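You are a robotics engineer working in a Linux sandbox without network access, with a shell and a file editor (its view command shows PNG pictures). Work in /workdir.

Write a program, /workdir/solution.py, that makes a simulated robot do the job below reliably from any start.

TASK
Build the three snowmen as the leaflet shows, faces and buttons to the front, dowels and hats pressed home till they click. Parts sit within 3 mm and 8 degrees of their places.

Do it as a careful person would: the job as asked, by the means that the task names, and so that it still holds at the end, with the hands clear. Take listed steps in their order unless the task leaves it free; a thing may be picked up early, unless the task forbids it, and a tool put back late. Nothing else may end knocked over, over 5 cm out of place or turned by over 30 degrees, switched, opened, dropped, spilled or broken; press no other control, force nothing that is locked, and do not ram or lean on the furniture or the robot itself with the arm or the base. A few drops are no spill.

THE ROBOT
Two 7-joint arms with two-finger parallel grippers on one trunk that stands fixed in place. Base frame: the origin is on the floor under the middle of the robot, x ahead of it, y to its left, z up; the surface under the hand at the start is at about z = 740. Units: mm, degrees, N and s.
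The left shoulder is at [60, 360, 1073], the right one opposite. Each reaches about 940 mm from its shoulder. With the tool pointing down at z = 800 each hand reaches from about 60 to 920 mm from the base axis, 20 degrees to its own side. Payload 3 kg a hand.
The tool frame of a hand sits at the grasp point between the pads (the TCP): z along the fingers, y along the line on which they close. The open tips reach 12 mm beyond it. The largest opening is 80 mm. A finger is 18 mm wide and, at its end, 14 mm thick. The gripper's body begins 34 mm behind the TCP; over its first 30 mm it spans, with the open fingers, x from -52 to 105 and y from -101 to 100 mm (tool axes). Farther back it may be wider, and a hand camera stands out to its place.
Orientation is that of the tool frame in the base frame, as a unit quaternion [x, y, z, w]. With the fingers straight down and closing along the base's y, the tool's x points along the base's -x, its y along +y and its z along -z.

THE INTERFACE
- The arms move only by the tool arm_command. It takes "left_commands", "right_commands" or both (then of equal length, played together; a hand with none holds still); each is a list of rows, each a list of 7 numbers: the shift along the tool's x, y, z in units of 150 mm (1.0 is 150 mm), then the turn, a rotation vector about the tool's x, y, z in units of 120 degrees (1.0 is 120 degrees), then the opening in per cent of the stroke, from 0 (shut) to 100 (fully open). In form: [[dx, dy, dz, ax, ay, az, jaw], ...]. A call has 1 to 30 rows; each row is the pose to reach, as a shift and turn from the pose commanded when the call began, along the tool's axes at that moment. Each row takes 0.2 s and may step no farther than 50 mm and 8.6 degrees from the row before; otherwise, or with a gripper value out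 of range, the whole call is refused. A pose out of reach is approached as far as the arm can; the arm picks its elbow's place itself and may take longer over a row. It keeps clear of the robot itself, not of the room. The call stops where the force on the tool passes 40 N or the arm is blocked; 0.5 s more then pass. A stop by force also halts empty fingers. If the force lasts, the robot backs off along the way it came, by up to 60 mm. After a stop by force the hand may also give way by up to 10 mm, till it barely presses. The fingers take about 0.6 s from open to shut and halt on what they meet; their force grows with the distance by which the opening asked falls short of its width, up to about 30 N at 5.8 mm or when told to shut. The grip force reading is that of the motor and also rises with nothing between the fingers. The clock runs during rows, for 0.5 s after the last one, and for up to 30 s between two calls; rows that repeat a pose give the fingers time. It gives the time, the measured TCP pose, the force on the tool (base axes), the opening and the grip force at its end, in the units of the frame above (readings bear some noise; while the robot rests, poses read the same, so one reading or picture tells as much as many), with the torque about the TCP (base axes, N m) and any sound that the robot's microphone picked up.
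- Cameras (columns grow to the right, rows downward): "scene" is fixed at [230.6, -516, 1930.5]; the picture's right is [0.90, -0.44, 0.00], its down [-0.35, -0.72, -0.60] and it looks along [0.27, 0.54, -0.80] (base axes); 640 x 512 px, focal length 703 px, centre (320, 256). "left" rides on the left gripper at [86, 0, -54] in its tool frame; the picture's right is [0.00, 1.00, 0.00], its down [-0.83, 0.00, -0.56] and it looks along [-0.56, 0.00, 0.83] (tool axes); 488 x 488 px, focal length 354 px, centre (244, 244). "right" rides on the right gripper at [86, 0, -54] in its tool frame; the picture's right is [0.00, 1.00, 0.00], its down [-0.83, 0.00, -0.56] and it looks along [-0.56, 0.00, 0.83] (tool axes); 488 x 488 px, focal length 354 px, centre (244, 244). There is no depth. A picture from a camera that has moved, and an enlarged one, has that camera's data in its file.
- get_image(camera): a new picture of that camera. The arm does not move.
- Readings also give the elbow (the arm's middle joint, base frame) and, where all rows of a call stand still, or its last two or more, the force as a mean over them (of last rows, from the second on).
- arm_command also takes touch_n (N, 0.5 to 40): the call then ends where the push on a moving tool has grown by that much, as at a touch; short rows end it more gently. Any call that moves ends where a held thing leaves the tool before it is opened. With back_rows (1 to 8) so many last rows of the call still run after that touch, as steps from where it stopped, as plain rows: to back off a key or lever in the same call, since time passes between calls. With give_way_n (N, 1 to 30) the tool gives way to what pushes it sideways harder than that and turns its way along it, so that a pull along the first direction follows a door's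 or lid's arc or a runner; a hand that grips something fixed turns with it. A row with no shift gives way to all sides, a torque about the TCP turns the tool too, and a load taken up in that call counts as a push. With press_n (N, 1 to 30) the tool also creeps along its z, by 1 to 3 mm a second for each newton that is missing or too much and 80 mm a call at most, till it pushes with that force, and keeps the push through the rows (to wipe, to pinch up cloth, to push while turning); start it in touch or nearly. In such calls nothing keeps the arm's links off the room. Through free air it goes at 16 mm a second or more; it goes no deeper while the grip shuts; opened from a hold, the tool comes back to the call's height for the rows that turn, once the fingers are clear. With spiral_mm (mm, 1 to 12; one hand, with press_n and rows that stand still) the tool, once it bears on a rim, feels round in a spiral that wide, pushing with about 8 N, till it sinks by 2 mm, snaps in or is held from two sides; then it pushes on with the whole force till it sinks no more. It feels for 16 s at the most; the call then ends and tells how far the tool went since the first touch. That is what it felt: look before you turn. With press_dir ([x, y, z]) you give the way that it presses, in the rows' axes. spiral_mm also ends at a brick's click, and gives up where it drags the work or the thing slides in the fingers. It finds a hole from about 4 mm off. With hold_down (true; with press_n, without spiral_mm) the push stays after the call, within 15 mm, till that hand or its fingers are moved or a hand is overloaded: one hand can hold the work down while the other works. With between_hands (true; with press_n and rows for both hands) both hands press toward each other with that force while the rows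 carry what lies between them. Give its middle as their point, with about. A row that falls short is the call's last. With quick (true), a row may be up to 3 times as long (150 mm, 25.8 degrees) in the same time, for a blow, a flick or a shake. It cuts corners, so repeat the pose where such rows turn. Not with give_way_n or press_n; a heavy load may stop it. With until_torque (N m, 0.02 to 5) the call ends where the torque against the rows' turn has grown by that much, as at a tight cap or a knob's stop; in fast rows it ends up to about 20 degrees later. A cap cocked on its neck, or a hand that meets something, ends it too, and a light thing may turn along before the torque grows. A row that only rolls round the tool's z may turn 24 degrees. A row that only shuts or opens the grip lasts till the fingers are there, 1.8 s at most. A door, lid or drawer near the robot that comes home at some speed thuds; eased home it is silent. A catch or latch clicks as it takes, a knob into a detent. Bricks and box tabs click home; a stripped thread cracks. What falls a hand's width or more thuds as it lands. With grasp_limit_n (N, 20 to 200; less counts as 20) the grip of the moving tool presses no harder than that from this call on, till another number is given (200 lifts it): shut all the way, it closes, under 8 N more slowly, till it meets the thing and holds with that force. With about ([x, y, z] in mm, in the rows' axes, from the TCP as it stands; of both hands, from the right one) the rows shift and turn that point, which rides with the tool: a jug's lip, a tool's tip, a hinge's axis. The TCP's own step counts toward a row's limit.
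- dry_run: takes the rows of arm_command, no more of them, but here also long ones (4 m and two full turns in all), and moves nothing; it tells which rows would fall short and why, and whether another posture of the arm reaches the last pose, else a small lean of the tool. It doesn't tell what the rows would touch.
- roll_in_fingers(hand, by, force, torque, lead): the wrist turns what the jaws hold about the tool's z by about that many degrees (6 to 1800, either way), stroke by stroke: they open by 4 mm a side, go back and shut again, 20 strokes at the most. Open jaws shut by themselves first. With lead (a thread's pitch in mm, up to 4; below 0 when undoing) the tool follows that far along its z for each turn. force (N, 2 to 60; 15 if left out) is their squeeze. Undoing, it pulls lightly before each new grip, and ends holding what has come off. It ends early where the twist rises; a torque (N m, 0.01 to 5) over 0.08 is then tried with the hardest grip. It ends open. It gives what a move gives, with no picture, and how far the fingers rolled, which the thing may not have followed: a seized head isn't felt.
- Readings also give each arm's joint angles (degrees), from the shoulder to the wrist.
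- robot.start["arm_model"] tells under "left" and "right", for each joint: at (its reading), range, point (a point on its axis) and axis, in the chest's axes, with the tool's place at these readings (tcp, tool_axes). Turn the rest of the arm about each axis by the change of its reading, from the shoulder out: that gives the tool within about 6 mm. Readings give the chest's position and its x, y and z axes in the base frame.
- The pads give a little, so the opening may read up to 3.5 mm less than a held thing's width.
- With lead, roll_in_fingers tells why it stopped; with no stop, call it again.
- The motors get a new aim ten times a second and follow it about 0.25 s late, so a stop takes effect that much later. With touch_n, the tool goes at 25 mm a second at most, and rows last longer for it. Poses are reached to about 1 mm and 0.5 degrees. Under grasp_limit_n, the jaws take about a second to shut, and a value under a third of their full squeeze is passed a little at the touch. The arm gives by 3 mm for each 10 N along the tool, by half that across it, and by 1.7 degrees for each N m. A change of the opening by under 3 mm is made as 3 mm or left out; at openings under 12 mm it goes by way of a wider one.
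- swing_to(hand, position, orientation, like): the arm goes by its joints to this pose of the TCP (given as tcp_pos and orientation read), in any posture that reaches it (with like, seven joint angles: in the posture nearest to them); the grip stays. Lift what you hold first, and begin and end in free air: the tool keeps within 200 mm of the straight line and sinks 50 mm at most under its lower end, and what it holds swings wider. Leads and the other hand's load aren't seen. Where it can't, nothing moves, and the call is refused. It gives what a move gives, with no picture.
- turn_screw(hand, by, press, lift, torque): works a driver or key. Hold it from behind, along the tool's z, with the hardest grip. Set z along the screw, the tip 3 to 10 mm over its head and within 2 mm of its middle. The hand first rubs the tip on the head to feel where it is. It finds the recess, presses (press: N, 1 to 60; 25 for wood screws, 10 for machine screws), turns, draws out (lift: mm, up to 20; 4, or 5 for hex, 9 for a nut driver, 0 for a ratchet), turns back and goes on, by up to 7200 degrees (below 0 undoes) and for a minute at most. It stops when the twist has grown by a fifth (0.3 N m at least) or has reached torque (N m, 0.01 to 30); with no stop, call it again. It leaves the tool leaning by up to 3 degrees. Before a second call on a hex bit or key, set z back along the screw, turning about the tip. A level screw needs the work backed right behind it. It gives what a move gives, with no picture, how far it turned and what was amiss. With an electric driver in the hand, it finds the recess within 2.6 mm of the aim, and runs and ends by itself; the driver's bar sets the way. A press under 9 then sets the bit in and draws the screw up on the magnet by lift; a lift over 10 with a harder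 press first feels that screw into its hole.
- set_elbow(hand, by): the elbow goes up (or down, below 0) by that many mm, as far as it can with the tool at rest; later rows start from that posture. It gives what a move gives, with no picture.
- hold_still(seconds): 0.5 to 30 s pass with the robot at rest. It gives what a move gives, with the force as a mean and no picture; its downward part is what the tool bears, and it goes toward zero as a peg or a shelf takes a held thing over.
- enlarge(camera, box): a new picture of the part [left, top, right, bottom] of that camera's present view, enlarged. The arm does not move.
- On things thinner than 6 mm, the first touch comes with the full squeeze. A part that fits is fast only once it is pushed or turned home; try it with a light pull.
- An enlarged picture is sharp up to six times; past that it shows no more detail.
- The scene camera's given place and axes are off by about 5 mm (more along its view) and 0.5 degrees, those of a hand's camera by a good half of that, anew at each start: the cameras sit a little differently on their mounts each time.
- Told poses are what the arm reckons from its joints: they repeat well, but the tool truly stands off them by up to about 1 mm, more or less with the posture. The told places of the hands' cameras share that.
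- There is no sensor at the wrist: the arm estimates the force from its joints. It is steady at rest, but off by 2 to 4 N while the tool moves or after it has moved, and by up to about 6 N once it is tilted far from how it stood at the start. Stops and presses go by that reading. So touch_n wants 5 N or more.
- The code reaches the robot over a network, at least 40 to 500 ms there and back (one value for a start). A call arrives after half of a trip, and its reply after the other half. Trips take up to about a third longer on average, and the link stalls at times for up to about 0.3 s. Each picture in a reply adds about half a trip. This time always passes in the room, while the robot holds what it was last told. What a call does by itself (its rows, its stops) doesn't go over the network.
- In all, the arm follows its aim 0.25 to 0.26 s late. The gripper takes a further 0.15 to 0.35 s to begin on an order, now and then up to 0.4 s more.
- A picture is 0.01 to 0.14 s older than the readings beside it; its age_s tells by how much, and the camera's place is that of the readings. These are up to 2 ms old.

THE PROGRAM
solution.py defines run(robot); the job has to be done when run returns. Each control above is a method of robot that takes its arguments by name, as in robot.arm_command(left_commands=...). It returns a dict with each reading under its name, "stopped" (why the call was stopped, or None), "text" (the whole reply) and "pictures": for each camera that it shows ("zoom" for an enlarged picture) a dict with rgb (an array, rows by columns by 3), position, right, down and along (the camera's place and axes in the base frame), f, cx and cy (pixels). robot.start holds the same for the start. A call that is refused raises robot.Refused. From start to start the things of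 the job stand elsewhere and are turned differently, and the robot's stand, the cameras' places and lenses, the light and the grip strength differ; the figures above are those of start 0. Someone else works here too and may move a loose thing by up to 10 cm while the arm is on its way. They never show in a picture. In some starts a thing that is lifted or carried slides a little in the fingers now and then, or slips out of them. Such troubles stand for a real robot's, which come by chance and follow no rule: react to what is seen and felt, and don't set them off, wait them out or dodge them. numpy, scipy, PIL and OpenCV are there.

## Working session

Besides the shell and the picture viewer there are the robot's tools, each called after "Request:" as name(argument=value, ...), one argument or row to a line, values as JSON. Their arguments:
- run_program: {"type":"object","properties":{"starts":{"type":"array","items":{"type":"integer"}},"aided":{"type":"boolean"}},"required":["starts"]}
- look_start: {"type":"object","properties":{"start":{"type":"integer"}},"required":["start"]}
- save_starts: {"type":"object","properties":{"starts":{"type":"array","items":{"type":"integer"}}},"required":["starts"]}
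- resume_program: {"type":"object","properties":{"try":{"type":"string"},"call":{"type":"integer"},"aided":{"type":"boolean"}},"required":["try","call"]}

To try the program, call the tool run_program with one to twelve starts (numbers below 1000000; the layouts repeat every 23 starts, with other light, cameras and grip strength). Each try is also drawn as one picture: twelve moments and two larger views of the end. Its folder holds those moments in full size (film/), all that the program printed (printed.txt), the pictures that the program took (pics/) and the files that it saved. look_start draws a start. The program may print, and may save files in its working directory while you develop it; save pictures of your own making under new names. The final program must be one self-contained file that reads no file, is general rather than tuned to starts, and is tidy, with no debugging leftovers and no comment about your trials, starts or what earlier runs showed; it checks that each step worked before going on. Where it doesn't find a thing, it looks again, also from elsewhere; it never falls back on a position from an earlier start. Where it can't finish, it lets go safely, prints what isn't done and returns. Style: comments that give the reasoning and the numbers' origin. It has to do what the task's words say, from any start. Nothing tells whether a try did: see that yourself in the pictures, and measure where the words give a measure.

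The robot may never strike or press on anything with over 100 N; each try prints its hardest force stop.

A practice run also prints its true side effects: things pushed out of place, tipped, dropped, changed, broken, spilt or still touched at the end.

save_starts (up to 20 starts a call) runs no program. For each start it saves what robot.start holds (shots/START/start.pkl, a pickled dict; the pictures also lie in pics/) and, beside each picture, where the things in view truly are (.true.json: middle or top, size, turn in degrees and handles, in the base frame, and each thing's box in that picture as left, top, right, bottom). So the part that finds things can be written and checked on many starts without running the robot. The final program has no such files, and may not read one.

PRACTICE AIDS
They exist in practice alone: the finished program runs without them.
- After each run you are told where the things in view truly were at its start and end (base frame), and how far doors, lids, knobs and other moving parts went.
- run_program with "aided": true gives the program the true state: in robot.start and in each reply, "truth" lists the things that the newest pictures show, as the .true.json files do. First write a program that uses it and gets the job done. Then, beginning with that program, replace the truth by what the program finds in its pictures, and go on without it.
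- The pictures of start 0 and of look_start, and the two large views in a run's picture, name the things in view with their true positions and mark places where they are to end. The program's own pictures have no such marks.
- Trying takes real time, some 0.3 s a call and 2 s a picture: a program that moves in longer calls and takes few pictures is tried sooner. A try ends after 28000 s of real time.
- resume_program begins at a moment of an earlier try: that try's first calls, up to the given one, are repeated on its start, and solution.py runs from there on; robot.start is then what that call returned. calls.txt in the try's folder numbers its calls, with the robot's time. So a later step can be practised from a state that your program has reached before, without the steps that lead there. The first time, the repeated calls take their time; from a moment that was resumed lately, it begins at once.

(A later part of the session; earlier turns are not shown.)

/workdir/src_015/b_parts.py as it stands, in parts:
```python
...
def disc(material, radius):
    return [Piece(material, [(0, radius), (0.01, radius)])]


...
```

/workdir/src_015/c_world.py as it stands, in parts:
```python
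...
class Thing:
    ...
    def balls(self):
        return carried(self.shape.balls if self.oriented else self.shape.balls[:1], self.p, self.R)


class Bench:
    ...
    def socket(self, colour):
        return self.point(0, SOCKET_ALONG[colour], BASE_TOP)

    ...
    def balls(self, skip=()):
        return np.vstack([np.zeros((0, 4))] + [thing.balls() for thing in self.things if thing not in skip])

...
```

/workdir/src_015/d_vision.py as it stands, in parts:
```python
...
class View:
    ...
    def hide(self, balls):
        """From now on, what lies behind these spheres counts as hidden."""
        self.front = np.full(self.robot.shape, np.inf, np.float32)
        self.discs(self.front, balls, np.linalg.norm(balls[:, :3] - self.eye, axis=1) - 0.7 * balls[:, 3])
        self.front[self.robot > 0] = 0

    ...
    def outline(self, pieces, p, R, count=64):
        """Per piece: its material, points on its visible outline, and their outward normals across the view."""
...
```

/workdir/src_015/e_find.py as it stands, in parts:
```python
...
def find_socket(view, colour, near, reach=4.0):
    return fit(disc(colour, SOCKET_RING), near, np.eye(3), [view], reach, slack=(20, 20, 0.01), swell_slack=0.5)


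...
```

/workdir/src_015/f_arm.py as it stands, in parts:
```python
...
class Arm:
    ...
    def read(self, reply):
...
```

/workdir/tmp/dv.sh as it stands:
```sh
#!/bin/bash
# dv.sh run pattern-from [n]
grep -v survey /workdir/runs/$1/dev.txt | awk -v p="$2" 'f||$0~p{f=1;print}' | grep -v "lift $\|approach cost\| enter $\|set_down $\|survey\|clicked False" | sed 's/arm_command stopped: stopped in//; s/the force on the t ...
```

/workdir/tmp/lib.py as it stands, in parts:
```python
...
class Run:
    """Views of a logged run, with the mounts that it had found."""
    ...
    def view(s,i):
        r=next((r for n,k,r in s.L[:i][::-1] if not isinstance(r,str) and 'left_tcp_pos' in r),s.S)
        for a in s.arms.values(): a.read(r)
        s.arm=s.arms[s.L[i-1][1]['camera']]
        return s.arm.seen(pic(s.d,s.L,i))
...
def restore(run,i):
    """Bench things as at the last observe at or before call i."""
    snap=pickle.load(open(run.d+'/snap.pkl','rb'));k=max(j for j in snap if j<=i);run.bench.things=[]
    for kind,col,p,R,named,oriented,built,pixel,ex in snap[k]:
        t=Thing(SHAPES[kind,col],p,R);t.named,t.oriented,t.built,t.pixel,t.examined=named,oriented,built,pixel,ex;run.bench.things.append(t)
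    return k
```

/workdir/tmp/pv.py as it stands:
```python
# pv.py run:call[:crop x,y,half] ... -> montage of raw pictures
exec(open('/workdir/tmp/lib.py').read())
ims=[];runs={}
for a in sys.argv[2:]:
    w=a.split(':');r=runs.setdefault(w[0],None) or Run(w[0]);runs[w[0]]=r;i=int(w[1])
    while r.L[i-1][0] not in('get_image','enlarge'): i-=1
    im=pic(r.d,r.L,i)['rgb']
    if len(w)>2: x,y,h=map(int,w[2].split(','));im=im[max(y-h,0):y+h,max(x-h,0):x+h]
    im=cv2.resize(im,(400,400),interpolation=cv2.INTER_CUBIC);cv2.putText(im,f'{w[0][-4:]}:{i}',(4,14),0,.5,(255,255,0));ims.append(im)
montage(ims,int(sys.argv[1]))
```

```bash
cd /workdir && tmp/dv.sh 015_start30 "\[4[0-9]-" 40; python3 tmp/pv.py 4 015_start30:53 015_start30:55 015_start30:76 015_start30:98
```

```text
[5-17] t19 calibrate [0.8, 0.53, 0.92, 0.1, 0.25, -0.09] [649.5 223.5 0. ] 0.23 white [196. 192. 183.]
[27-41] t52 calibrate [0.3, -0.33, 0.63, -0.04, 0.3, -0.04] [649.6 224.5 0. ] 0.22 white [241. 238. 228.]
[43-43] t55 examine red dowel [795.5 -94. 892. ] tilt 0.4 yaw 90.0 | T [795.0, -94.0, 830.0] 0 -90.0
[43-49] t67 grasp red dowel right on_its_seat cost 7 [68, 48, 0] hold [-0.4 0. 2.9] w 7.4/8.0
[53-53] t71 gauge_hold hold [-0.3 -0.1 3.1] axis [0.744, 0.003, -0.668] w 7.1 tool [90, 48, 0]
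[55-55] t73 gauge_hold hold [-0.4 -0.2 3.1] axis [0.743, 0.003, -0.669] w 7.1 tool [90, 48, 0]
[52-55] t73 sight_guide TROUBLE its socket is not to be seen
[50-55] t73 enter TROUBLE its socket is not to be seen
[56-56] t75 approach TROUBLE it cannot be put there as it is held
[56-56] t75 set_down TROUBLE it cannot be put there as it is held
[60-62] t87 release red dowel [794.6 -94.7 891.6] tilt 0.2 yaw -22.8 | T [795.0, -93.0, 830.0] 1 -90.0
[62-64] t89 examine red dowel [794.6 -94.7 891.6] tilt 0.2 yaw -22.8 | T [795.0, -93.0, 830.0] 1 -90.0 removed
[64-70] t100 grasp red dowel right on_its_seat cost 7 [58, 47, 1] hold [0.1 0. 3.2] w 6.9/8.0
[74-74] t104 gauge_hold hold [ 0.4 -0.2 3.8] axis [0.742, 0.0, -0.67] w 6.9 tool [90, 48, 0]
[76-76] t106 gauge_hold hold [ 0.4 -0.2 3.8] axis [0.742, 0.004, -0.67] w 6.9 tool [90, 48, 0]
[73-76] t106 sight_guide TROUBLE its socket is not to be seen
[71-76] t106 enter TROUBLE its socket is not to be seen
[77-77] t108 approach TROUBLE it cannot be put there as it is held
[77-77] t108 set_down TROUBLE it cannot be put there as it is held
[81-83] t120 release red dowel [795.9 -91.3 892.1] tilt 1.1 yaw -32.9 | T [796.0, -91.0, 830.0] 3 -91.0
[83-86] t123 examine red dowel [795.9 -91.3 892.1] tilt 1.1 yaw -32.9 | T [796.0, -91.0, 830.0] 3 -91.0 removed
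[86-92] t136 grasp red dowel right on_its_seat cost 7 [63, 46, 1] hold [0.1 0. 2.8] w 7.4/8.0
[96-96] t140 gauge_hold hold [ 0.3 -0.2 3.2] axis [0.747, 0.001, -0.665] w 7.4 tool [90, 48, 0]
[98-98] t141 gauge_hold hold [ 0.2 -0.2 3.1] axis [0.749, 0.002, -0.662] w 7.4 tool [90, 48, 0]
[95-98] t141 sight_guide TROUBLE its socket is not to be seen
[93-98] t141 enter TROUBLE its socket is not to be seen
[99-99] t143 approach TROUBLE it cannot be put there as it is held
[99-99] t143 set_down TROUBLE it cannot be put there as it is held
[103-105] t156 release red dowel [796.5 -89.2 891.9] tilt 2.8 yaw -27.8 | T [797.0, -89.0, 830.0] 5 -91.0
[105-110] t161 examine red dowel [796.5 -89.2 891.9] tilt 2.8 yaw -27.8 | T [797.0, -89.0, 830.0] 5 -91.0 removed
[110-116] t172 grasp red dowel right on_its_seat cost 7 [89, 32, -1] hold [-0.1 0. 3.1] w 6.9/8.0
[127-127] t187 gauge_hold hold [-0.2 -0.2 3. ] axis [0.594, 0.012, -0.804] w 6.9 tool [15, 36, 0]
[129-129] t189 gauge_hold hold [-0.2 -0.3 3. ] axis [0.59, 0.012, -0.807] w 6.9 tool [15, 36, 1]
[126-129] t189 sight_guide [650. 310.9 770. ] [0.0, 0.0, 1.0]
 call 133 row 15 (right hand): ['heard: snap']
[134-136] t201 release red dowel [649.4 311.9 893.5] tilt 0.3 yaw -75.0 | T [650.0, 311.0, 832.0] 1 -165.0
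[131-136] t201 settle 
[43-136] t201 build red dowel True
[136-136] t201 examine green dowel [ 795. -156.1 874.1] tilt 0.9 yaw 90.0 | T [795.0, -154.0, 822.0] 0 -90.0
[136-142] t212 grasp green dowel right on_its_seat cost 2 [-68, 11, 0] hold [-0.1 0. 2.4] w 7.4/8.0awk: warning: escape sequence `\[' treated as plain `['
```

View /workdir/tmp/g.png

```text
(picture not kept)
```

```bash
cd /workdir && cat src/d_vision.py src/e_find.py
```

```text
# ---------------------------------------------------------------- pictures

# Tones as (log red/green, log blue/green), which shade changes little; lit and shaded samples of each.
TONES = {
    'white': [(0.04, -0.06), (0.09, -0.16), (-0.07, -0.06)],
    'wood': [(0.18, -0.36), (0.25, -0.50), (0.33, -0.66), (0.37, -0.43), (0.47, -0.55), (0.30, -0.30)],
    'mat': [(-0.41, -0.22), (-0.48, -0.02), (-0.27, -0.16)],
    'red': [(0.55, -0.04), (0.75, -0.05), (0.95, -0.15), (0.72, -0.22)],
    'green': [(-0.28, -0.43), (-0.22, -0.65), (-0.40, -0.55), (-0.17, -0.36)],
    'blue': [(-0.30, 0.35), (-0.16, 0.20), (-0.45, 0.50)],
    'orange': [(0.60, -0.72), (0.75, -0.70), (0.72, -0.95)],
}


def sample(image, uv):
    """The image's values at pixel positions (..., 2), interpolated."""
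    flat = np.ascontiguousarray(uv.reshape(-1, uv.shape[-2], 2), np.float32)
    values = cv2.remap(image, flat, None, cv2.INTER_LINEAR, borderMode=cv2.BORDER_REPLICATE)
    return values.reshape(uv.shape[:-1] + image.shape[2:])


class View:
    """A picture, its camera, and what each pixel seems to be made of."""

    def __init__(self, picture, mount=np.zeros(6), white=np.full(3, 200.0)):
        self.f = picture['f']
        self.centre = np.array([picture['cx'], picture['cy']]) - 0.5
        self.told = np.array(picture['position']), Rotation.from_matrix(
            np.column_stack([picture['right'], picture['down'], picture['along']])).as_matrix()
        self.remount(mount)
        self.rgb = cv2.GaussianBlur(picture['rgb'].astype(np.float32), (0, 0), 0.9) * np.float32(200 / white)
        self.size = np.array(self.rgb.shape[1::-1])
        self.robot = np.zeros(self.rgb.shape[:2], np.uint8)      # pixels that the robot hides
        self.hide(np.zeros((0, 4)))
        log = np.log(self.rgb + 2)
        a, b = log[..., 0] - log[..., 1], log[..., 2] - log[..., 1]
        apart = {name: np.min([(a - ta) ** 2 + (b - tb) ** 2 for ta, tb in tones], axis=0)
                 for name, tones in TONES.items()}
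        nearest = np.min(list(apart.values()), axis=0)
        like = {name: np.exp((nearest - d) / 0.02) for name, d in apart.items()}
        total = sum(like.values())
        self.share = {name: value / total for name, value in like.items()}
        # Black parts read 25 to 60 where the white fingers read 200; shaded beads and wood are brighter.
        self.light = log.max(axis=2)
        dark = 1 / (1 + np.exp((self.light - np.log(62)) / 0.13))
        self.share['black'] = dark * (1 - sum(self.share[name] for name in COLOURS))
        self.share['white'] *= 1 - dark

    def remount(self, mount):
        """Applies the mount's error: a shift (mm) and a turn (degrees) in the camera's own axes."""
        position, axes = self.told
        self.eye = position + axes @ mount[:3]
        self.axes = axes @ Rotation.from_rotvec(mount[3:], degrees=True).as_matrix()

    def project(self, points):
        local = (points - self.eye) @ self.axes
        return self.centre + self.f * local[..., :2] / np.maximum(local[..., 2:], 1)

    def ray(self, uv):
        uv = (np.asarray(uv, float) - self.centre) / self.f
        return unit(np.concatenate([uv, np.ones_like(uv[..., :1])], axis=-1) @ self.axes.T)

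    def at_height(self, uv, z):
        ray = self.ray(uv)
        return self.eye + ray * (z - self.eye[2]) / np.minimum(ray[..., 2:], -1e-3)

    def pixel(self, point):
        """Size of a pixel (mm) at that point."""
        return (point - self.eye) @ self.axes[:, 2] / self.f

    def discs(self, image, balls, values):
        """Fills the outlines of spheres, the nearer ones last."""
        local = (balls[:, :3] - self.eye) @ self.axes
        distance = np.linalg.norm(local, axis=1)
        for i in np.argsort(-distance):
            if local[i, 2] > max(balls[i, 3], 0.3 * distance[i]):
                radius = self.f * balls[i, 3] * distance[i] / local[i, 2] ** 2
                middle = np.rint(self.project(balls[i, :3])).astype(int).tolist()
                cv2.circle(image, middle, int(radius + 1), float(values[i]), -1)

    def hide(self, balls):
        """From now on, what lies behind these spheres counts as hidden."""
        self.front = np.full(self.robot.shape, np.inf, np.float32)
        self.discs(self.front, balls, np.linalg.norm(balls[:, :3] - self.eye, axis=1) - 0.7 * balls[:, 3])
        self.front[self.robot > 0] = 0

    def shows(self, points):
        """Which points fall in the picture and aren't hidden."""
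        uv = np.rint(self.project(points)).astype(int)
        inside = ((uv >= 1) & (uv < self.size - 1)).all(axis=-1)
        uv = np.clip(uv, 0, self.size - 1)
        return inside & (self.front[uv[..., 1], uv[..., 0]] > np.linalg.norm(points - self.eye, axis=-1))

    def blobs(self, material, within=True):
        """The patches of a material, each as an array of its pixels' positions."""
        count, labels, stats, _ = cv2.connectedComponentsWithStats(
            ((self.share[material] > 0.5) & (self.robot == 0) & within).astype(np.uint8))
        return [np.argwhere(labels[top:top + rows, left:left + columns] == label)[:, ::-1] + (left, top)
                for label, (left, top, columns, rows, area) in enumerate(stats) if label and area >= 6]

    def paint(self, image, points, value):
        """Fills the convex outline of the points; returns the indices of its corners."""
        uv = np.clip(self.project(points), -5000, 5000).astype(np.float32)
        corners = cv2.convexHull(uv, returnPoints=False)[:, 0]
        cv2.fillConvexPoly(image, np.rint(uv[corners] * 8).astype(np.int32), value, shift=3)
        return corners

    def draw(self, pieces, p, R):
        """The pieces from far to near, a picture of their numbers (from 1), and their outlines in space."""
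        eye = R[:, 2] @ (self.eye - p)
        pieces = sorted(pieces, key=lambda piece: -abs(eye - np.clip(eye, *piece.span)))
        labels, loops = np.zeros_like(self.robot), []
        for label, piece in enumerate(pieces, 1):
            points = p + piece.points @ R.T
            corners = self.paint(labels, points, label)
            loops.append(points[np.append(corners, corners[0])])
        return pieces, labels, loops

    def match(self, pieces, p, R):
        """How much of the part is in sight, and how much of that has the part's colours (0 to 1 each)."""
        pieces, labels, _ = self.draw(pieces, p, R)
        shown, shares = [], []
        for label, piece in enumerate(pieces, 1):
            if piece.material:
                points = p + piece.points @ R.T
                shown.append(self.shows(points).mean())
                share = self.share[piece.material][
                    (labels == label) & (self.front > np.linalg.norm(points.mean(axis=0) - self.eye))]
                # The root of the area gives a small piece, such as a hat's band, its say.
                shares.append((share.sum() / max(len(share), 1), np.sqrt(len(share)) + 1e-6))
        return np.mean(shown), np.average([share for share, _ in shares], weights=[size for _, size in shares])

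    def outline(self, pieces, p, R, count=64):
        """Per piece: its material, points on its visible outline, and their outward normals across the view."""
        pieces, labels, loops = self.draw(pieces, p, R)
        materials = np.array(['nothing'] + [str(piece.material) for piece in pieces])
        step = max(0.6, 1.5 * self.pixel(p))
        for label, (piece, loop) in enumerate(zip(pieces, loops), 1):
            run = np.append(0, np.cumsum(np.linalg.norm(np.diff(self.project(loop), axis=0), axis=1)))
            at = (np.arange(count)[:, None] + [0.5, 0.3, 0.7]) * run[-1] / count
            points, before, after = np.stack([np.interp(at.T, run, column) for column in loop.T], axis=-1)
            normals = unit(np.cross(after - before, points - self.eye))
            normals *= np.sign(np.sum(normals * (points - loop.mean(axis=0))))
            sides = points + np.array([-step, step])[:, None, None] * normals
            uv = np.clip(np.rint(self.project(sides)).astype(int), 0, self.size - 1)
            inner, outer = labels[uv[..., 1], uv[..., 0]]
            keep = self.shows(sides).all(axis=0) & (inner == label) & (materials[outer] != materials[label])
            if keep.any():
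                yield piece.material, points[keep], normals[keep]

    def edges(self, material, points, normals, reach):
        """How far along each normal the picture's edge lies, and how clear it is (0 to 1).

        An edge counts where the material ends; bare wood on wood has only its step in brightness.
        """
        pixel = self.pixel(points.mean(axis=0))
        reach = max(reach, 2.5 * pixel)
        step = max(0.7 * pixel, reach / 16)
        n = int(np.ceil(reach / step))
        offsets = np.arange(-n - 3, n + 4) * step
        uv = self.project(points[:, None] + offsets[:, None] * normals[:, None])
        rgb = sample(self.rgb, uv)
        slope = np.linalg.norm(rgb[:, 2:] - rgb[:, :-2], axis=2)
        if material is None:
            wide = np.linalg.norm(rgb[:, 5:-1] - rgb[:, 1:-5], axis=2) / (rgb[:, 3:-3].mean(axis=2) + 20)
            clear = np.clip(wide / 0.2, 0, 1)
        else:
            share = sample(self.share[material], uv)
            clear = np.clip((share[:, :-6] - share[:, 6:]) / 0.5, 0, 1)
        score = clear * np.sqrt(slope[:, 2:-2]) * np.exp(-0.7 * (offsets[3:-3] / reach) ** 2)
        best, rows = score.argmax(axis=1), np.arange(len(points))
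        near = slope[rows[:, None], best[:, None] + np.arange(5)]
        near = (near - near.min(axis=1, keepdims=True)) ** 2 + 1e-6
        return offsets[best + 3] + step * (near @ np.arange(-2, 3)) / near.sum(axis=1), clear[rows, best]


Fit = namedtuple('Fit', 'p R support swell')


def fit(pieces, p, R, views, reach=4.0, slack=(50, 50, 50), slack_axes=np.eye(3), tilt_slack=0.01,
        pivot=0.0, swell_slack=0.2):
    """Moves a part from pose (p, R) till its outline lies on the pictures' edges.

    The slacks tell how far the start is to be trusted: the place of the point `pivot` mm up its axis
    (mm along slack_axes), its tilt (degrees) and its size (mm). Returns the pose, the share of the
    outline that the pictures bear out, and by how much the outline is wider than the part's.
    """
    anchor, axis0, swell, support = p + pivot * R[:, 2], R[:, 2], 0.0, 0.0
    for reach in reach * np.array([1, 0.7, 0.45, 0.3, 0.2]):
        rows, wanted, weights, good = [], [], [], []
        for view in views:
            tolerance = max(0.4, view.pixel(p))
            for material, points, normals in view.outline(pieces, p, R):
                offsets, clear = view.edges(material, points + swell * normals, normals, max(reach, 1.0))
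                rows.append(np.column_stack([normals, np.radians(np.cross(points - p, normals)), 1 + 0 * clear]))
                wanted.append(offsets)
                weights.append(clear ** 2 * (0.4 / tolerance) ** 2)
                good.append(clear * (np.abs(offsets) < 1.5 * tolerance))
        if sum(map(len, rows)) < 12:
            return Fit(p, R, 0.0, 0.0)
        rows, wanted, weights = np.vstack(rows), np.concatenate(wanted), np.concatenate(weights)
        support = np.concatenate(good).mean()
        # The trust in the start, as further equations in the shift, the turn and the swell.
        prior = np.zeros((8, 7))
        prior[:3, :6] = slack_axes.T @ np.hstack([np.eye(3), np.radians(np.cross(np.eye(3), pivot * R[:, 2]).T)])
        prior[3:7, 3:], prior[7, 3:6] = np.eye(4), R[:, 2]
        pull = np.r_[(anchor - p - pivot * R[:, 2]) @ slack_axes, np.degrees(np.cross(R[:, 2], axis0)), -swell, 0]
        trust = 1 / np.r_[slack, [tilt_slack] * 3, swell_slack, 0.1]
        prior, pull, change = prior * trust[:, None], pull * trust, np.zeros(7)
        for scale in np.maximum(np.array([1, 0.5, 0.25, 0.25]) * reach, 0.7):
            # Errors along an outline are alike, so a point counts as one of 0.7 mm, not of 0.1 mm.
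            w = weights / (1 + ((wanted - rows @ change) / scale) ** 2) ** 2 / 0.7 ** 2
            change = np.linalg.solve(rows.T @ (w[:, None] * rows) + prior.T @ prior,
                                     rows.T @ (w * wanted) + prior.T @ pull)
        p, swell = p + change[:3], swell + change[6]
        R = Rotation.from_rotvec(change[3:6], degrees=True).as_matrix() @ R
    return Fit(p, R, support, swell)


# ---------------------------------------------------------------- finding the base and the parts

def find_base(view):
    """Origin and axes of the base, from three painted rings in a row at the right distances; or None."""
    spots = []
    for colour in COLOURS:
        places = [(view.at_height(blob.mean(axis=0), BASE_TOP), len(blob)) for blob in view.blobs(colour)]
        spots.append([place for place, area in places if 100 < area * view.pixel(place) ** 2 < 700])
    found, least = None, 7.0
    for red, green, blue in product(*spots):
        origin, along = (red + blue) / 2 * (1, 1, 0), unit(red - blue)
        expected = origin + BASE_TOP * Z + np.outer(list(SOCKET_ALONG.values()), along)
        error = np.linalg.norm(expected - (red, green, blue), axis=1).max()
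        if error < least:
            found, least = (origin, np.column_stack([np.cross(along, Z), along, Z])), error
    return found


def find_socket(view, colour, near, reach=4.0):
    return fit(disc(colour, SOCKET_RING), near, np.eye(3), [view], reach, slack=(20, 20, 0.01), swell_slack=0.5)


def calibrate(views, bench):
    """A camera's mount error, and the base's pose with it, from the rings in pictures from several sides."""
    seen = []
    for view in views:
        origin, axes = find_base(view) or (bench.origin, bench.axes)
        for colour, along in SOCKET_ALONG.items():
            ring = find_socket(view, colour, origin + along * axes[:, 1] + BASE_TOP * Z)
            if ring.support > 0.7 and view.shows(ring.p + circle(SOCKET_RING, 8)).all():
                seen.append((view, along, view.project(ring.p)))
    if len(seen) < 9:
        return None

    def misses(x):
        """In units of what is to be expected: 0.3 mm for a ring, and the mount's and the table's given errors."""
        out = [x[:3] / (3, 3, 6), x[3:6] / 0.35, [(x[8] - BASE_TOP) / 0.7]]
        for view, along, uv in seen:
            view.remount(x[:6])
            ring = x[6:9] + along * direction(90 + x[9], 0)
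            out.append((view.project(ring) - uv) * view.pixel(ring) / 0.3)
        return np.concatenate(out)

    heading = np.degrees(np.arctan2(bench.axes[1, 0], bench.axes[0, 0]))
    x = least_squares(misses, np.r_[np.zeros(6), bench.point(0, 0, BASE_TOP), heading], loss='soft_l1', f_scale=2).x
    return x[:6], x[6:9] * (1, 1, 0), turn(Z, x[9])


def open_table(view, bench):
    """Pixels that show the table, and no furniture, robot or known part."""
    columns, rows = np.meshgrid(*(np.arange(1.5, size, 4) for size in view.size))
    uv = np.stack([columns, rows], axis=-1)
< truncated lines 274-313 >
...)
    filled = np.zeros_like(white)
    cv2.drawContours(filled, cv2.findContours(cv2.morphologyEx(white, cv2.MORPH_OPEN, np.ones((5, 5))),
                                              cv2.RETR_EXTERNAL, cv2.CHAIN_APPROX_SIMPLE)[0], -1, 1, -1)
    depth = cv2.distanceTransform(filled, cv2.DIST_L2, 5)
    for _ in range(14):
        _, pixels, _, uv = cv2.minMaxLoc(depth)
        if pixels < 5:
            return
        cv2.circle(depth, uv, int(1.6 * pixels), 0, -1)
        place = view.at_height(uv, TABLE_TOP + 25)
        radius = pixels * view.pixel(place) * (view.ray(uv) @ view.axes[:, 2]) ** 0.3
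        if radius > 6:
            support, shape, p = size_up(bench, [view], place, radius + 1, 6)
            if support > 0.5:
                shown, alike = view.match(shape.pieces, p, np.eye(3))
                if shown > 0.6 and alike > 0.6:
                    yield Thing(shape, p, np.eye(3))


def guesses(bench, view, material, blob):
    """Poses of hats, scarves and dowels that might show as this patch."""
    uv = blob.mean(axis=0)
    area = len(blob) * view.pixel(view.at_height(uv, BASE_TOP)) ** 2
    if material == 'black':
        shapes = [SHAPES['hat', colour] for colour in COLOURS] if area > 200 else []
        turns = [np.eye(3), turn(X, 180), *(turn(Z, np.arange(0, 360, 30)) @ turn(X, SHAPES['hat', 'green'].rests[1]))]
        poses = list(product(shapes, turns))
    elif area > 50:
        # Lying things lie along the patch; a scarf on its edge lies across it.
        flat = view.at_height(blob[::1 + len(blob) // 200], BASE_TOP)
        along = np.linalg.svd(flat - flat.mean(axis=0), full_matrices=False)[2][0]
        scarf, dowel = SHAPES['scarf', material], SHAPES['dowel', material]
        poses = [(scarf, np.eye(3)), (scarf, align(Z, np.cross(Z, along))),
                 (dowel, align(Z, along)), (dowel, align(Z, -along))]
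    else:
        poses = []
    for shape, R in poses:
        middle = R[:, 2] * (shape.low + shape.high) / 2 * (shape.kind == 'hat')
        for place in resting(bench, view, uv, shape.stand(R) + middle[2]):
            yield shape, place - middle, R


def refit(bench, thing, views, reach=4.0):
    """A fit with the freedom that the part has where it is: on its surface, or about a dowel's foot."""
    shape, flat = thing.shape, abs(thing.R[2, 2]) > 0.999
    if shape.kind == 'dowel' and thing.R[2, 2] > 0.95:
        play = 0.3 if thing.built else 1.5
        return fit(shape.pieces, thing.p, thing.R, views, reach, (play, play, 0.7), tilt_slack=2, pivot=shape.low)
    if bench.engaged(thing):
        return fit(shape.pieces, thing.p, thing.R, views, reach, (0.7, 0.7, 1.2))
    sink = thing.p[2] - bench.ground(thing.p) - shape.stand(thing.R)
    p, play = (thing.p - sink * Z, 0.4) if flat and thing.oriented and abs(sink) < 3 else (thing.p, 1.2)
    return fit(shape.pieces, p, thing.R, views, reach, (20, 20, play),
               tilt_slack=0.01 if flat or shape.is_bead else 8, swell_slack=0.3 if thing.named else 1.0)


def likeliest(bench, view, options):
    """That of the guessed parts which the picture bears out best once it is fitted, if any."""
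    options.sort(key=lambda thing: -view.match(thing.shape.pieces, thing.p, thing.R)[1] - (thing.R[2, 2] > 0.95))
    best, most = None, 0.0
    for thing in options[:8]:
        thing.p, thing.R, support, swell = refit(bench, thing, [view], 5)
        shown, alike = view.match(thing.shape.pieces, thing.p, thing.R)
        # Parts come upright; another pose has to fit clearly better.
        score = support + alike - abs(swell) / 4 + 0.15 * (thing.R[2, 2] > 0.95)
        if shown > 0.7 and support > 0.5 and alike > 0.55 and score > most:
            best, most = thing, score
    if best and best.shape.kind == 'hat':
        # Only the band tells whose hat it is; from above it hardly shows.
        pieces, labels, _ = view.draw(best.shape.pieces, best.p, best.R)
        band = view.share[best.shape.colour][labels == 1 + pieces.index(best.shape.pieces[1])]
        best.named = band.sum() > max(25, 0.4 * len(band))
    return best


def discover_standing_dowels(bench, view, _):
    """Dowels stand in the rack's holes, or loose in a socket."""
    feet = [bench.point(RACK.middle[0], y, RACK_FLOOR) for y in RACK_HOLES]
    feet += [bench.socket(colour) - SOCKET_DEPTH / 2 * Z for colour in COLOURS]
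    for colour in COLOURS:
        dowel = SHAPES['dowel', colour]
        tips = [(view.at_height(blob.mean(axis=0), foot[2] - dowel.low), foot)
                for blob in view.blobs(colour) for foot in feet]
        yield likeliest(bench, view, [Thing(dowel, tip, align(Z, tip - foot))
                                      for tip, foot in tips if np.linalg.norm((tip - foot)[:2]) < 14])


def discover_others(bench, view, free):
    rings = np.array([(*bench.socket(colour), SOCKET_RING + 3) for colour in COLOURS])
    unpainted = free.astype(np.uint8)
    view.discs(unpainted, rings, np.zeros(3))
    for material in ('black',) + COLOURS:
        for blob in view.blobs(material, unpainted > 0):
            yield likeliest(bench, view, [Thing(*guess) for guess in guesses(bench, view, material, blob)])


def observe(bench, view, held=None):
    """Brings the bench up to date with a whole picture: drops what is gone, and adds what is new."""
    certain = [thing for thing in bench.things
               if thing is held or thing.built or thing.named and bench.engaged(thing)]
    for thing in [thing for thing in bench.things if thing not in certain]:
        view.hide(bench.balls([thing]))
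        shown, alike = view.match(thing.shape.pieces, thing.p, thing.R)
        pixel = view.pixel(thing.p)
        if shown < 0.6 or not in_sight(bench, view.eye, thing.p):
            continue
        result = refit(bench, thing, [view])
        moved = np.linalg.norm(result.p - thing.p) > 4 + 2 * max(pixel, min(thing.pixel, 2))
        if alike < 0.35 or moved and result.support > 0.5:
            bench.things.remove(thing)
        elif result.support > 0.5:
            certain.append(thing)
            if pixel < 1.3 * thing.pixel or np.linalg.norm(result.p - thing.p) > 2 + 2 * pixel:
                thing.p, thing.R, thing.pixel = result.p, result.R, pixel
    for discover in (discover_standing_dowels, discover_beads, discover_others):
        view.hide(bench.balls())
        for thing in filter(None, discover(bench, view, open_table(view, bench))):
            balls = thing.balls()[None]
            # Parts touch at most; one that would lie inside another, or in the furniture, is a false sighting.
            if min(between(balls, bench.balls())[0], bench.room(balls, OBSTACLES[1:])[0] + 6) > -4:
                twin = [other for other in bench.things if other.shape is thing.shape and thing.named and other.named]
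                if not any(other in certain or other.pixel < view.pixel(thing.p) / 2 for other in twin):
                    bench.things = [other for other in bench.things if other not in twin] + [thing]
                    thing.pixel = view.pixel(thing.p)
    for thing in bench.things:
        if not thing.oriented and thing.hint is None:
            view.hide(bench.balls([thing]))
            spots = [spot for colour in COLOURS + ('orange',) for spot in spots_on(view, thing, colour, 0.1)]
            thing.hint = unit(np.mean(spots, axis=0)) if spots else None


def in_sight(bench, eye, point):
    """Whether no furniture stands between."""
    ray = unit(point - eye) @ bench.axes
    return all(box.entry(bench.local(eye), ray) > np.linalg.norm(point - eye) - 15 for box in OBSTACLES)


def patches_on(view, thing, material, border):
    """Middles (pixels) of the patches of a material on a bead, up to `border` mm beyond its outline."""
    inside = np.zeros_like(view.robot)
    view.paint(inside, thing.p + circle(thing.shape.radius + border, 32) @ align(Z, view.eye - thing.p).T, 1)
    inside = (inside > 0) & (view.front > np.linalg.norm(thing.p - view.eye) - thing.shape.radius)
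    least = 2.0 / view.pixel(thing.p) ** 2
    return np.array([blob.mean(axis=0) for blob in view.blobs(material, inside) if len(blob) > least]).reshape(-1, 2)


def spots_on(view, thing, material, least_facing):
    """Directions from a bead's middle to the spots of a material that face the camera."""
    rays = view.ray(patches_on(view, thing, material, 0.5))
    nearest = view.eye + rays * (rays @ (thing.p - view.eye))[:, None] - thing.p
    facing = np.sqrt(np.maximum(0, 1 - np.sum(nearest ** 2, axis=1) / thing.shape.radius ** 2))
    return (nearest / thing.shape.radius - facing[:, None] * rays)[facing > least_facing]


def find_hole(views, p, radius, axis=None, spread=8.0):
    """A bead's axis (either way along it) from the rim of its hole, and how clear the rim is (0 to 1)."""
    def clearness(axes, step):
        frames, scores = align(Z, axes), np.zeros((len(views), len(axes)))
        for score, view in zip(scores, views):
            ends = axes * np.sign(axes @ (view.eye - p))[:, None] * BEAD_FLAT * radius
            near = np.sum(unit(ends) * unit(view.eye - p - ends), axis=1) > 0.3
            if near.any():
                offset = max(step, 0.8 * view.pixel(p))
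                inner, outer = (p + ends[near, None] + circle(BEAD_MOUTH + side, 24) @ frames[near].transpose(0, 2, 1)
                                for side in (-offset, offset))
                uv = view.project(inner), view.project(outer)
                # The hole is darker than its flat rim; an eighth is a clear step. Buttons are dark but coloured.
                darker = np.clip((sample(view.light, uv[1]) - sample(view.light, uv[0])) / 0.12, -1, 1)
                plain = sample(view.share['white'], uv[1]) * sample(view.share['white'] + view.share['black'], uv[0])
                score[near] = np.mean(darker * plain * view.shows(outer), axis=1)
        return scores

    if axis is None:
        count = np.arange(3500)
        axes = direction(137.508 * count, np.degrees(np.arcsin(count / 3500)))
        axis, spread = axes[(np.maximum(clearness(axes, 0.9), 0) ** 2).sum(axis=0).argmax()], 3.0
    for spread, step in ((spread, 0.6), (spread / 5, 0.35)):
        axes = unit(np.column_stack([*grid(*[np.radians(np.linspace(-spread, spread, 15))] * 2), np.ones(225)]))
        axes = axes @ align(Z, axis).T
        scores = clearness(axes, step)
        total = (np.maximum(scores, 0) ** 2).sum(axis=0)
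        axis = unit(np.maximum(total - 0.9 * total.max(), 1e-9) @ axes)
    return axis, scores[:, total.argmax()].max()


def read_marks(views, thing, shapes, axes, materials=COLOURS + ('black', 'orange')):
    """Which of these beads, on which of these axes and how turned, puts its spots where the pictures have them.

    Returns (score, shape, orientation) for each bead and axis, the best first. A spot where it should be
    counts for up to one, and one that is missing or too many counts one against.
    """
    readings, p = [], thing.p
    for shape, axis in product(shapes, axes):
        R = align(Z, axis) @ turn(Z, np.arange(0, 360, 0.5))
        readings.append([np.zeros(len(R)), shape, R])
    for view in views:
        seen = {material: patches_on(view, thing, material, 13 if material == 'orange' else 2)
                for material in materials}
        plain = {colour: len(spots_on(view, thing, colour, 0.45)) * (colour in materials) for colour in COLOURS}
        for score, shape, R in readings:
            unexplained = sum(plain.values())
            for material, place in [mark for mark in shape.marks if mark[0] in materials]:
                points = p + R @ place
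                facing = np.sum(unit(points - p) * unit(view.eye - points), axis=1)
                weight = np.clip((facing + 0.3 * (material == 'orange') - 0.15) / 0.3, 0, 1) * view.shows(points)
                apart = cdist(view.project(points), seen[material]).min(axis=1, initial=1e4) * view.pixel(p)
                # A spot is found to about a millimetre, or to 4 degrees round a large bead.
                near = 1 / (1 + (apart / max(1.8, 0.1 * shape.radius)) ** 2)
                score += weight * (2 * near - 1)
                if plain.get(material):
                    unexplained = unexplained - (weight > 0) * (apart < 4)
            score -= np.maximum(unexplained, 0)
    return sorted(((score.max(), shape, R[score.argmax()]) for score, shape, R in readings), key=lambda entry: -entry[0])


def centred(view, thing):
    """The view, shifted so that the bead is just where it is believed to be; two postures differ by a millimetre."""
    slack_axes = align(Z, view.eye - thing.p)
    result = fit(thing.shape.pieces, thing.p, thing.R, [view], 3.0, (3, 3, 0.01), slack_axes, swell_slack=0.5)
    view = copy(view)
    view.eye = view.eye + (thing.p - result.p) * (result.support > 0.4)
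    return view


def read_bead(bench, views, thing, shapes):
    """Places, names and orients a bead from close pictures, as far as they allow. Returns the outline's support."""
    if thing.named:
        thing.p, _, support, _ = refit(bench, thing, views)
    else:
        support, shape, p = size_up(bench, views, thing.p, thing.shape.radius, 4)
        thing.shape, thing.p = (shape, p) if shape else (thing.shape, thing.p)
    shifted = [centred(view, thing) for view in views]
    axis, clear = find_hole(shifted, thing.p, thing.shape.radius)
    if support < 0.4 or clear < 0.3:
        return support
    # A bead lies on a flat end or on a facet, which gives its tilt better than the hole's rim does.
    axis = axis if axis[2] > 0 else -axis
    rest = min(thing.shape.rests, key=lambda tilt: abs(tilt - angle(axis, Z)))
    if abs(rest - angle(axis, Z)) < 13:
        axis = direction(np.degrees(np.arctan2(axis[1], axis[0])), 90 - rest)
    axes, expected = [axis, -axis], thing.expected
    if expected is not None:
        axes = [axis for axis in axes if angle(axis, expected[:, 2]) < 25] or axes
    thing.R = align(Z, axes[0])
    shapes = [thing.shape] if thing.named else [shape for shape in shapes if abs(shape.radius - thing.shape.radius) < 2.6]
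    readings = read_marks(shifted, thing, shapes, axes)
    if readings and readings[0][0] > 0:
        (score, shape, R), rival = readings[0], max((reading[0] for reading in readings[1:]), default=-1)
        thing.hint = R[:, 0]
        # Spots seen at the bead's limb are placed badly, and don't tell top from bottom.
        if min(angle(R[:, 0], view.eye - thing.p) for view in views) < 62 and score > max(0.45, rival + 0.6):
            thing.shape, thing.R, thing.named, thing.oriented = shape, R, True, True
    if not thing.oriented and len(axes) == 1 and (expected[2, 0] < -0.4 or len(views) >= 3):
        # Its spots are out of sight, but it still lies as it was set down.
        thing.R, thing.oriented = align(expected[:, 2], axes[0]) @ expected, True
    if thing.oriented:
        thing.p = refit(bench, thing, views).p
    return support
```

```bash
cd /workdir && cat > tmp/t30.py <<'E'
exec(open('/workdir/tmp/lib.py').read())
r=Run('015_start30');restore(r,55)
v=r.view(55);b=r.bench
b.things=[]
v.hide(b.balls())
ring=find_socket(v,'red',b.socket('red'));print(ring.p,ring.support,b.socket('red'))
print([(len(P)) for m,P,N in v.outline(disc('red',12),ring.p,np.eye(3))])
print(v.share['red'][[60,200],[244,244]],v.rgb[60,244],v.rgb[180,244])
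E
python3 tmp/t30.py; tmp/dv.sh 015_start34 "^.1[89][0-9]-" 50 2>/dev/null
```

```text
[650.07 310.68 770.  ] 0.6680849 [649.27 311.   770.  ]
[18]
[0. 1.] [92.76 69.83 54.66] [151.15  62.21  58.68]
[180-182] t268 release red ball?~ [439.2 424.4 764.5] tilt 0.3 yaw 60.0 | T [439.0, 425.0, 765.0] 0 141.0
[182-184] t269 examine red ball [437.7 424.2 764.8] tilt 0.0 yaw 139.5 | T [439.0, 425.0, 765.0] 0 141.0
[184-192] t286 grasp red ball left on_its_seat cost 18 [-153, 39, -9] hold [0.1 0. 5.7] w 53.1/55.0
 call 193 row 2 (left hand): the held thing left the tool; []
[193-199] t296 approach TROUBLE it has slipped out
[193-199] t296 enter TROUBLE it has slipped out
[200-202] t300 release red ball [544.9 233.2 948.8] tilt 0.2 yaw -89.8 | T [373.0, 337.0, 767.0] 90 37.0
[202-209] t308 inspect red ball?~ [599.8 210.7 794.5] tilt 0.0 yaw -89.9 | T [373.0, 337.0, 767.0] 90 37.0 high 0.0 it is not on its snowman
[212-231] t337 examine red ball?~ [372.5 336. 767.5] tilt 90.0 yaw 124.2 | T [373.0, 337.0, 767.0] 90 37.0
[231-243] t357 grasp red ball left on_the_table cost 14 [-55, -36, 0] hold [0.1 0. 2.5] w 53.8/55.0
[249-249] t366 gauge_hold hold [ 1.2 -0.9 3.4] axis [0.808, 0.016, -0.59] w 52.5 tool [50, 54, 1]
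 call 250 row 2 (left hand): []
[250-252] t376 release red ball?~ [419.7 204.4 764.5] tilt 0.2 yaw -165.1 | T [421.0, 204.0, 765.0] 0 95.0
[252-259] t385 examine red ball [420. 203.5 765.2] tilt 0.0 yaw 97.0 | T [421.0, 204.0, 765.0] 0 95.0
[259-266] t398 grasp red ball left on_its_seat cost 16 [45, 39, -9] hold [0.3 0. 6. ] w 53.3/55.0
[272-272] t405 gauge_hold hold [ 0.6 -0.7 5.6] axis [0.624, -0.157, -0.766] w 53.3 tool [-142, 39, -9]
[271-272] t405 sight_guide [599.6 209.2 910. ] [-0.002, -0.009, 1.0]
 call 275 row 26 (left hand): []
[275-277] t419 release red ball [599.9 210.2 795.1] tilt 0.3 yaw -90.0 | T [600.0, 212.0, 794.0] 0 -92.0
[274-277] t419 settle 
[277-280] t423 inspect red ball [599.8 210.7 794.5] tilt 0.0 yaw -91.5 | T [600.0, 212.0, 794.0] 0 -92.0 high 0.0 None
[91-280] t423 build red ball True
[280-286] t433 examine green ball [498.2 317.4 770.1] tilt 0.0 yaw 86.0 | T [499.0, 318.0, 770.0] 0 86.0
[286-291] t444 grasp green ball left on_the_table cost 4 [15, -12, 0] hold [0.1 0. 2.9] w 45.4/47.0
[294-294] t447 gauge_hold hold [ 0.5 -0.3 2.7] axis [-0.209, 0.001, -0.978] w 45.4 tool [19, -12, 0]
 call 295 row 2 (left hand): []
[295-297] t454 release green ball [440.1 324.7 760.9] tilt 0.2 yaw 90.0 | T [440.0, 325.0, 761.0] 0 91.0
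[297-299] t455 examine green ball [439.8 324.6 761.2] tilt 0.0 yaw 91.0 | T [440.0, 325.0, 761.0] 0 91.0
[299-307] t471 grasp green ball left on_its_seat cost 26 [-174, 51, 0] hold [-3.3 0. 6.4] w 45.8/47.0
[313-313] t478 gauge_hold hold [-2.8 -0.7 5.9] axis [0.776, -0.0, -0.631] w 45.8 tool [5, 51, 0]
[312-313] t478 sight_guide [597.1 120.4 891.9] [-0.02, -0.002, 1.0]
[316-318] t493 release green ball [599.7 120.8 790.8] tilt 0.1 yaw -89.9 | T [600.0, 121.0, 790.0] 0 -90.0
[315-318] t493 settle 
[318-321] t496 inspect green ball [599.9 120.7 790.9] tilt 0.0 yaw -90.5 | T [600.0, 121.0, 790.0] 0 -90.0 high 0.0 None
[280-321] t496 build green ball True
[321-327] t505 examine green belly [678.8 318.2 766. ] tilt 0.0 yaw -40.0 | T [678.0, 319.0, 766.0] 0 -40.0
[327-347] t540 examine blue ball [797. 333.4 767.4] tilt 0.0 yaw 29.0 | T [797.0, 335.0, 767.0] 0 29.0
[347-353] t552 grasp blue ball left on_the_table cost 5 [-75, 24, 0] hold [0.3 0. 2.9] w 37.4/39.0
[357-357] t558 gauge_hold hold [ 1. -0.6 2.6] axis [0.406, -0.004, -0.914] w 37.4 tool [-134, 24, 0]
 call 358 row 2 (left hand): []
[358-360] t566 release blue ball [419.8 224.4 757.4] tilt 0.1 yaw -29.9 | T [420.0, 225.0, 758.0] 0 -29.0
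[360-364] t572 examine blue ball [418.7 225.4 757.5] tilt 0.0 yaw -29.5 | T [420.0, 225.0, 758.0] 0 -29.0
[364-369] t581 grasp blue ball left on_its_seat cost 7 [105, 45, 0] hold [0.3 0. 5.8] w 37.4/39.0
[373-373] t585 gauge_hold hold [ 0.7 -0.8 5.5] axis [0.706, 0.002, -0.709] w 37.4 tool [45, 45, 0]
[372-373] t585 sight_guide [597.8 38.5 875. ] [-0.018, 0.006, 1.0]
[376-378] t600 release blue ball [600.1 37.7 787. ] tilt 0.4 yaw -90.0 | T [601.0, 38.0, 787.0] 0 -90.0
[375-378] t600 settle 
[378-381] t604 inspect blue ball [600. 37.7 787.4] tilt 0.0 yaw -90.0 | T [601.0, 38.0, 787.0] 0 -90.0 high 0.0 None
[321-381] t604 build blue ball True
[381-385] t608 inspect red ball [599.8 210.7 794.5] tilt 0.0 yaw -91.5 | T [600.0, 212.0, 794.0] 0 -92.0 high 0.0 None
```

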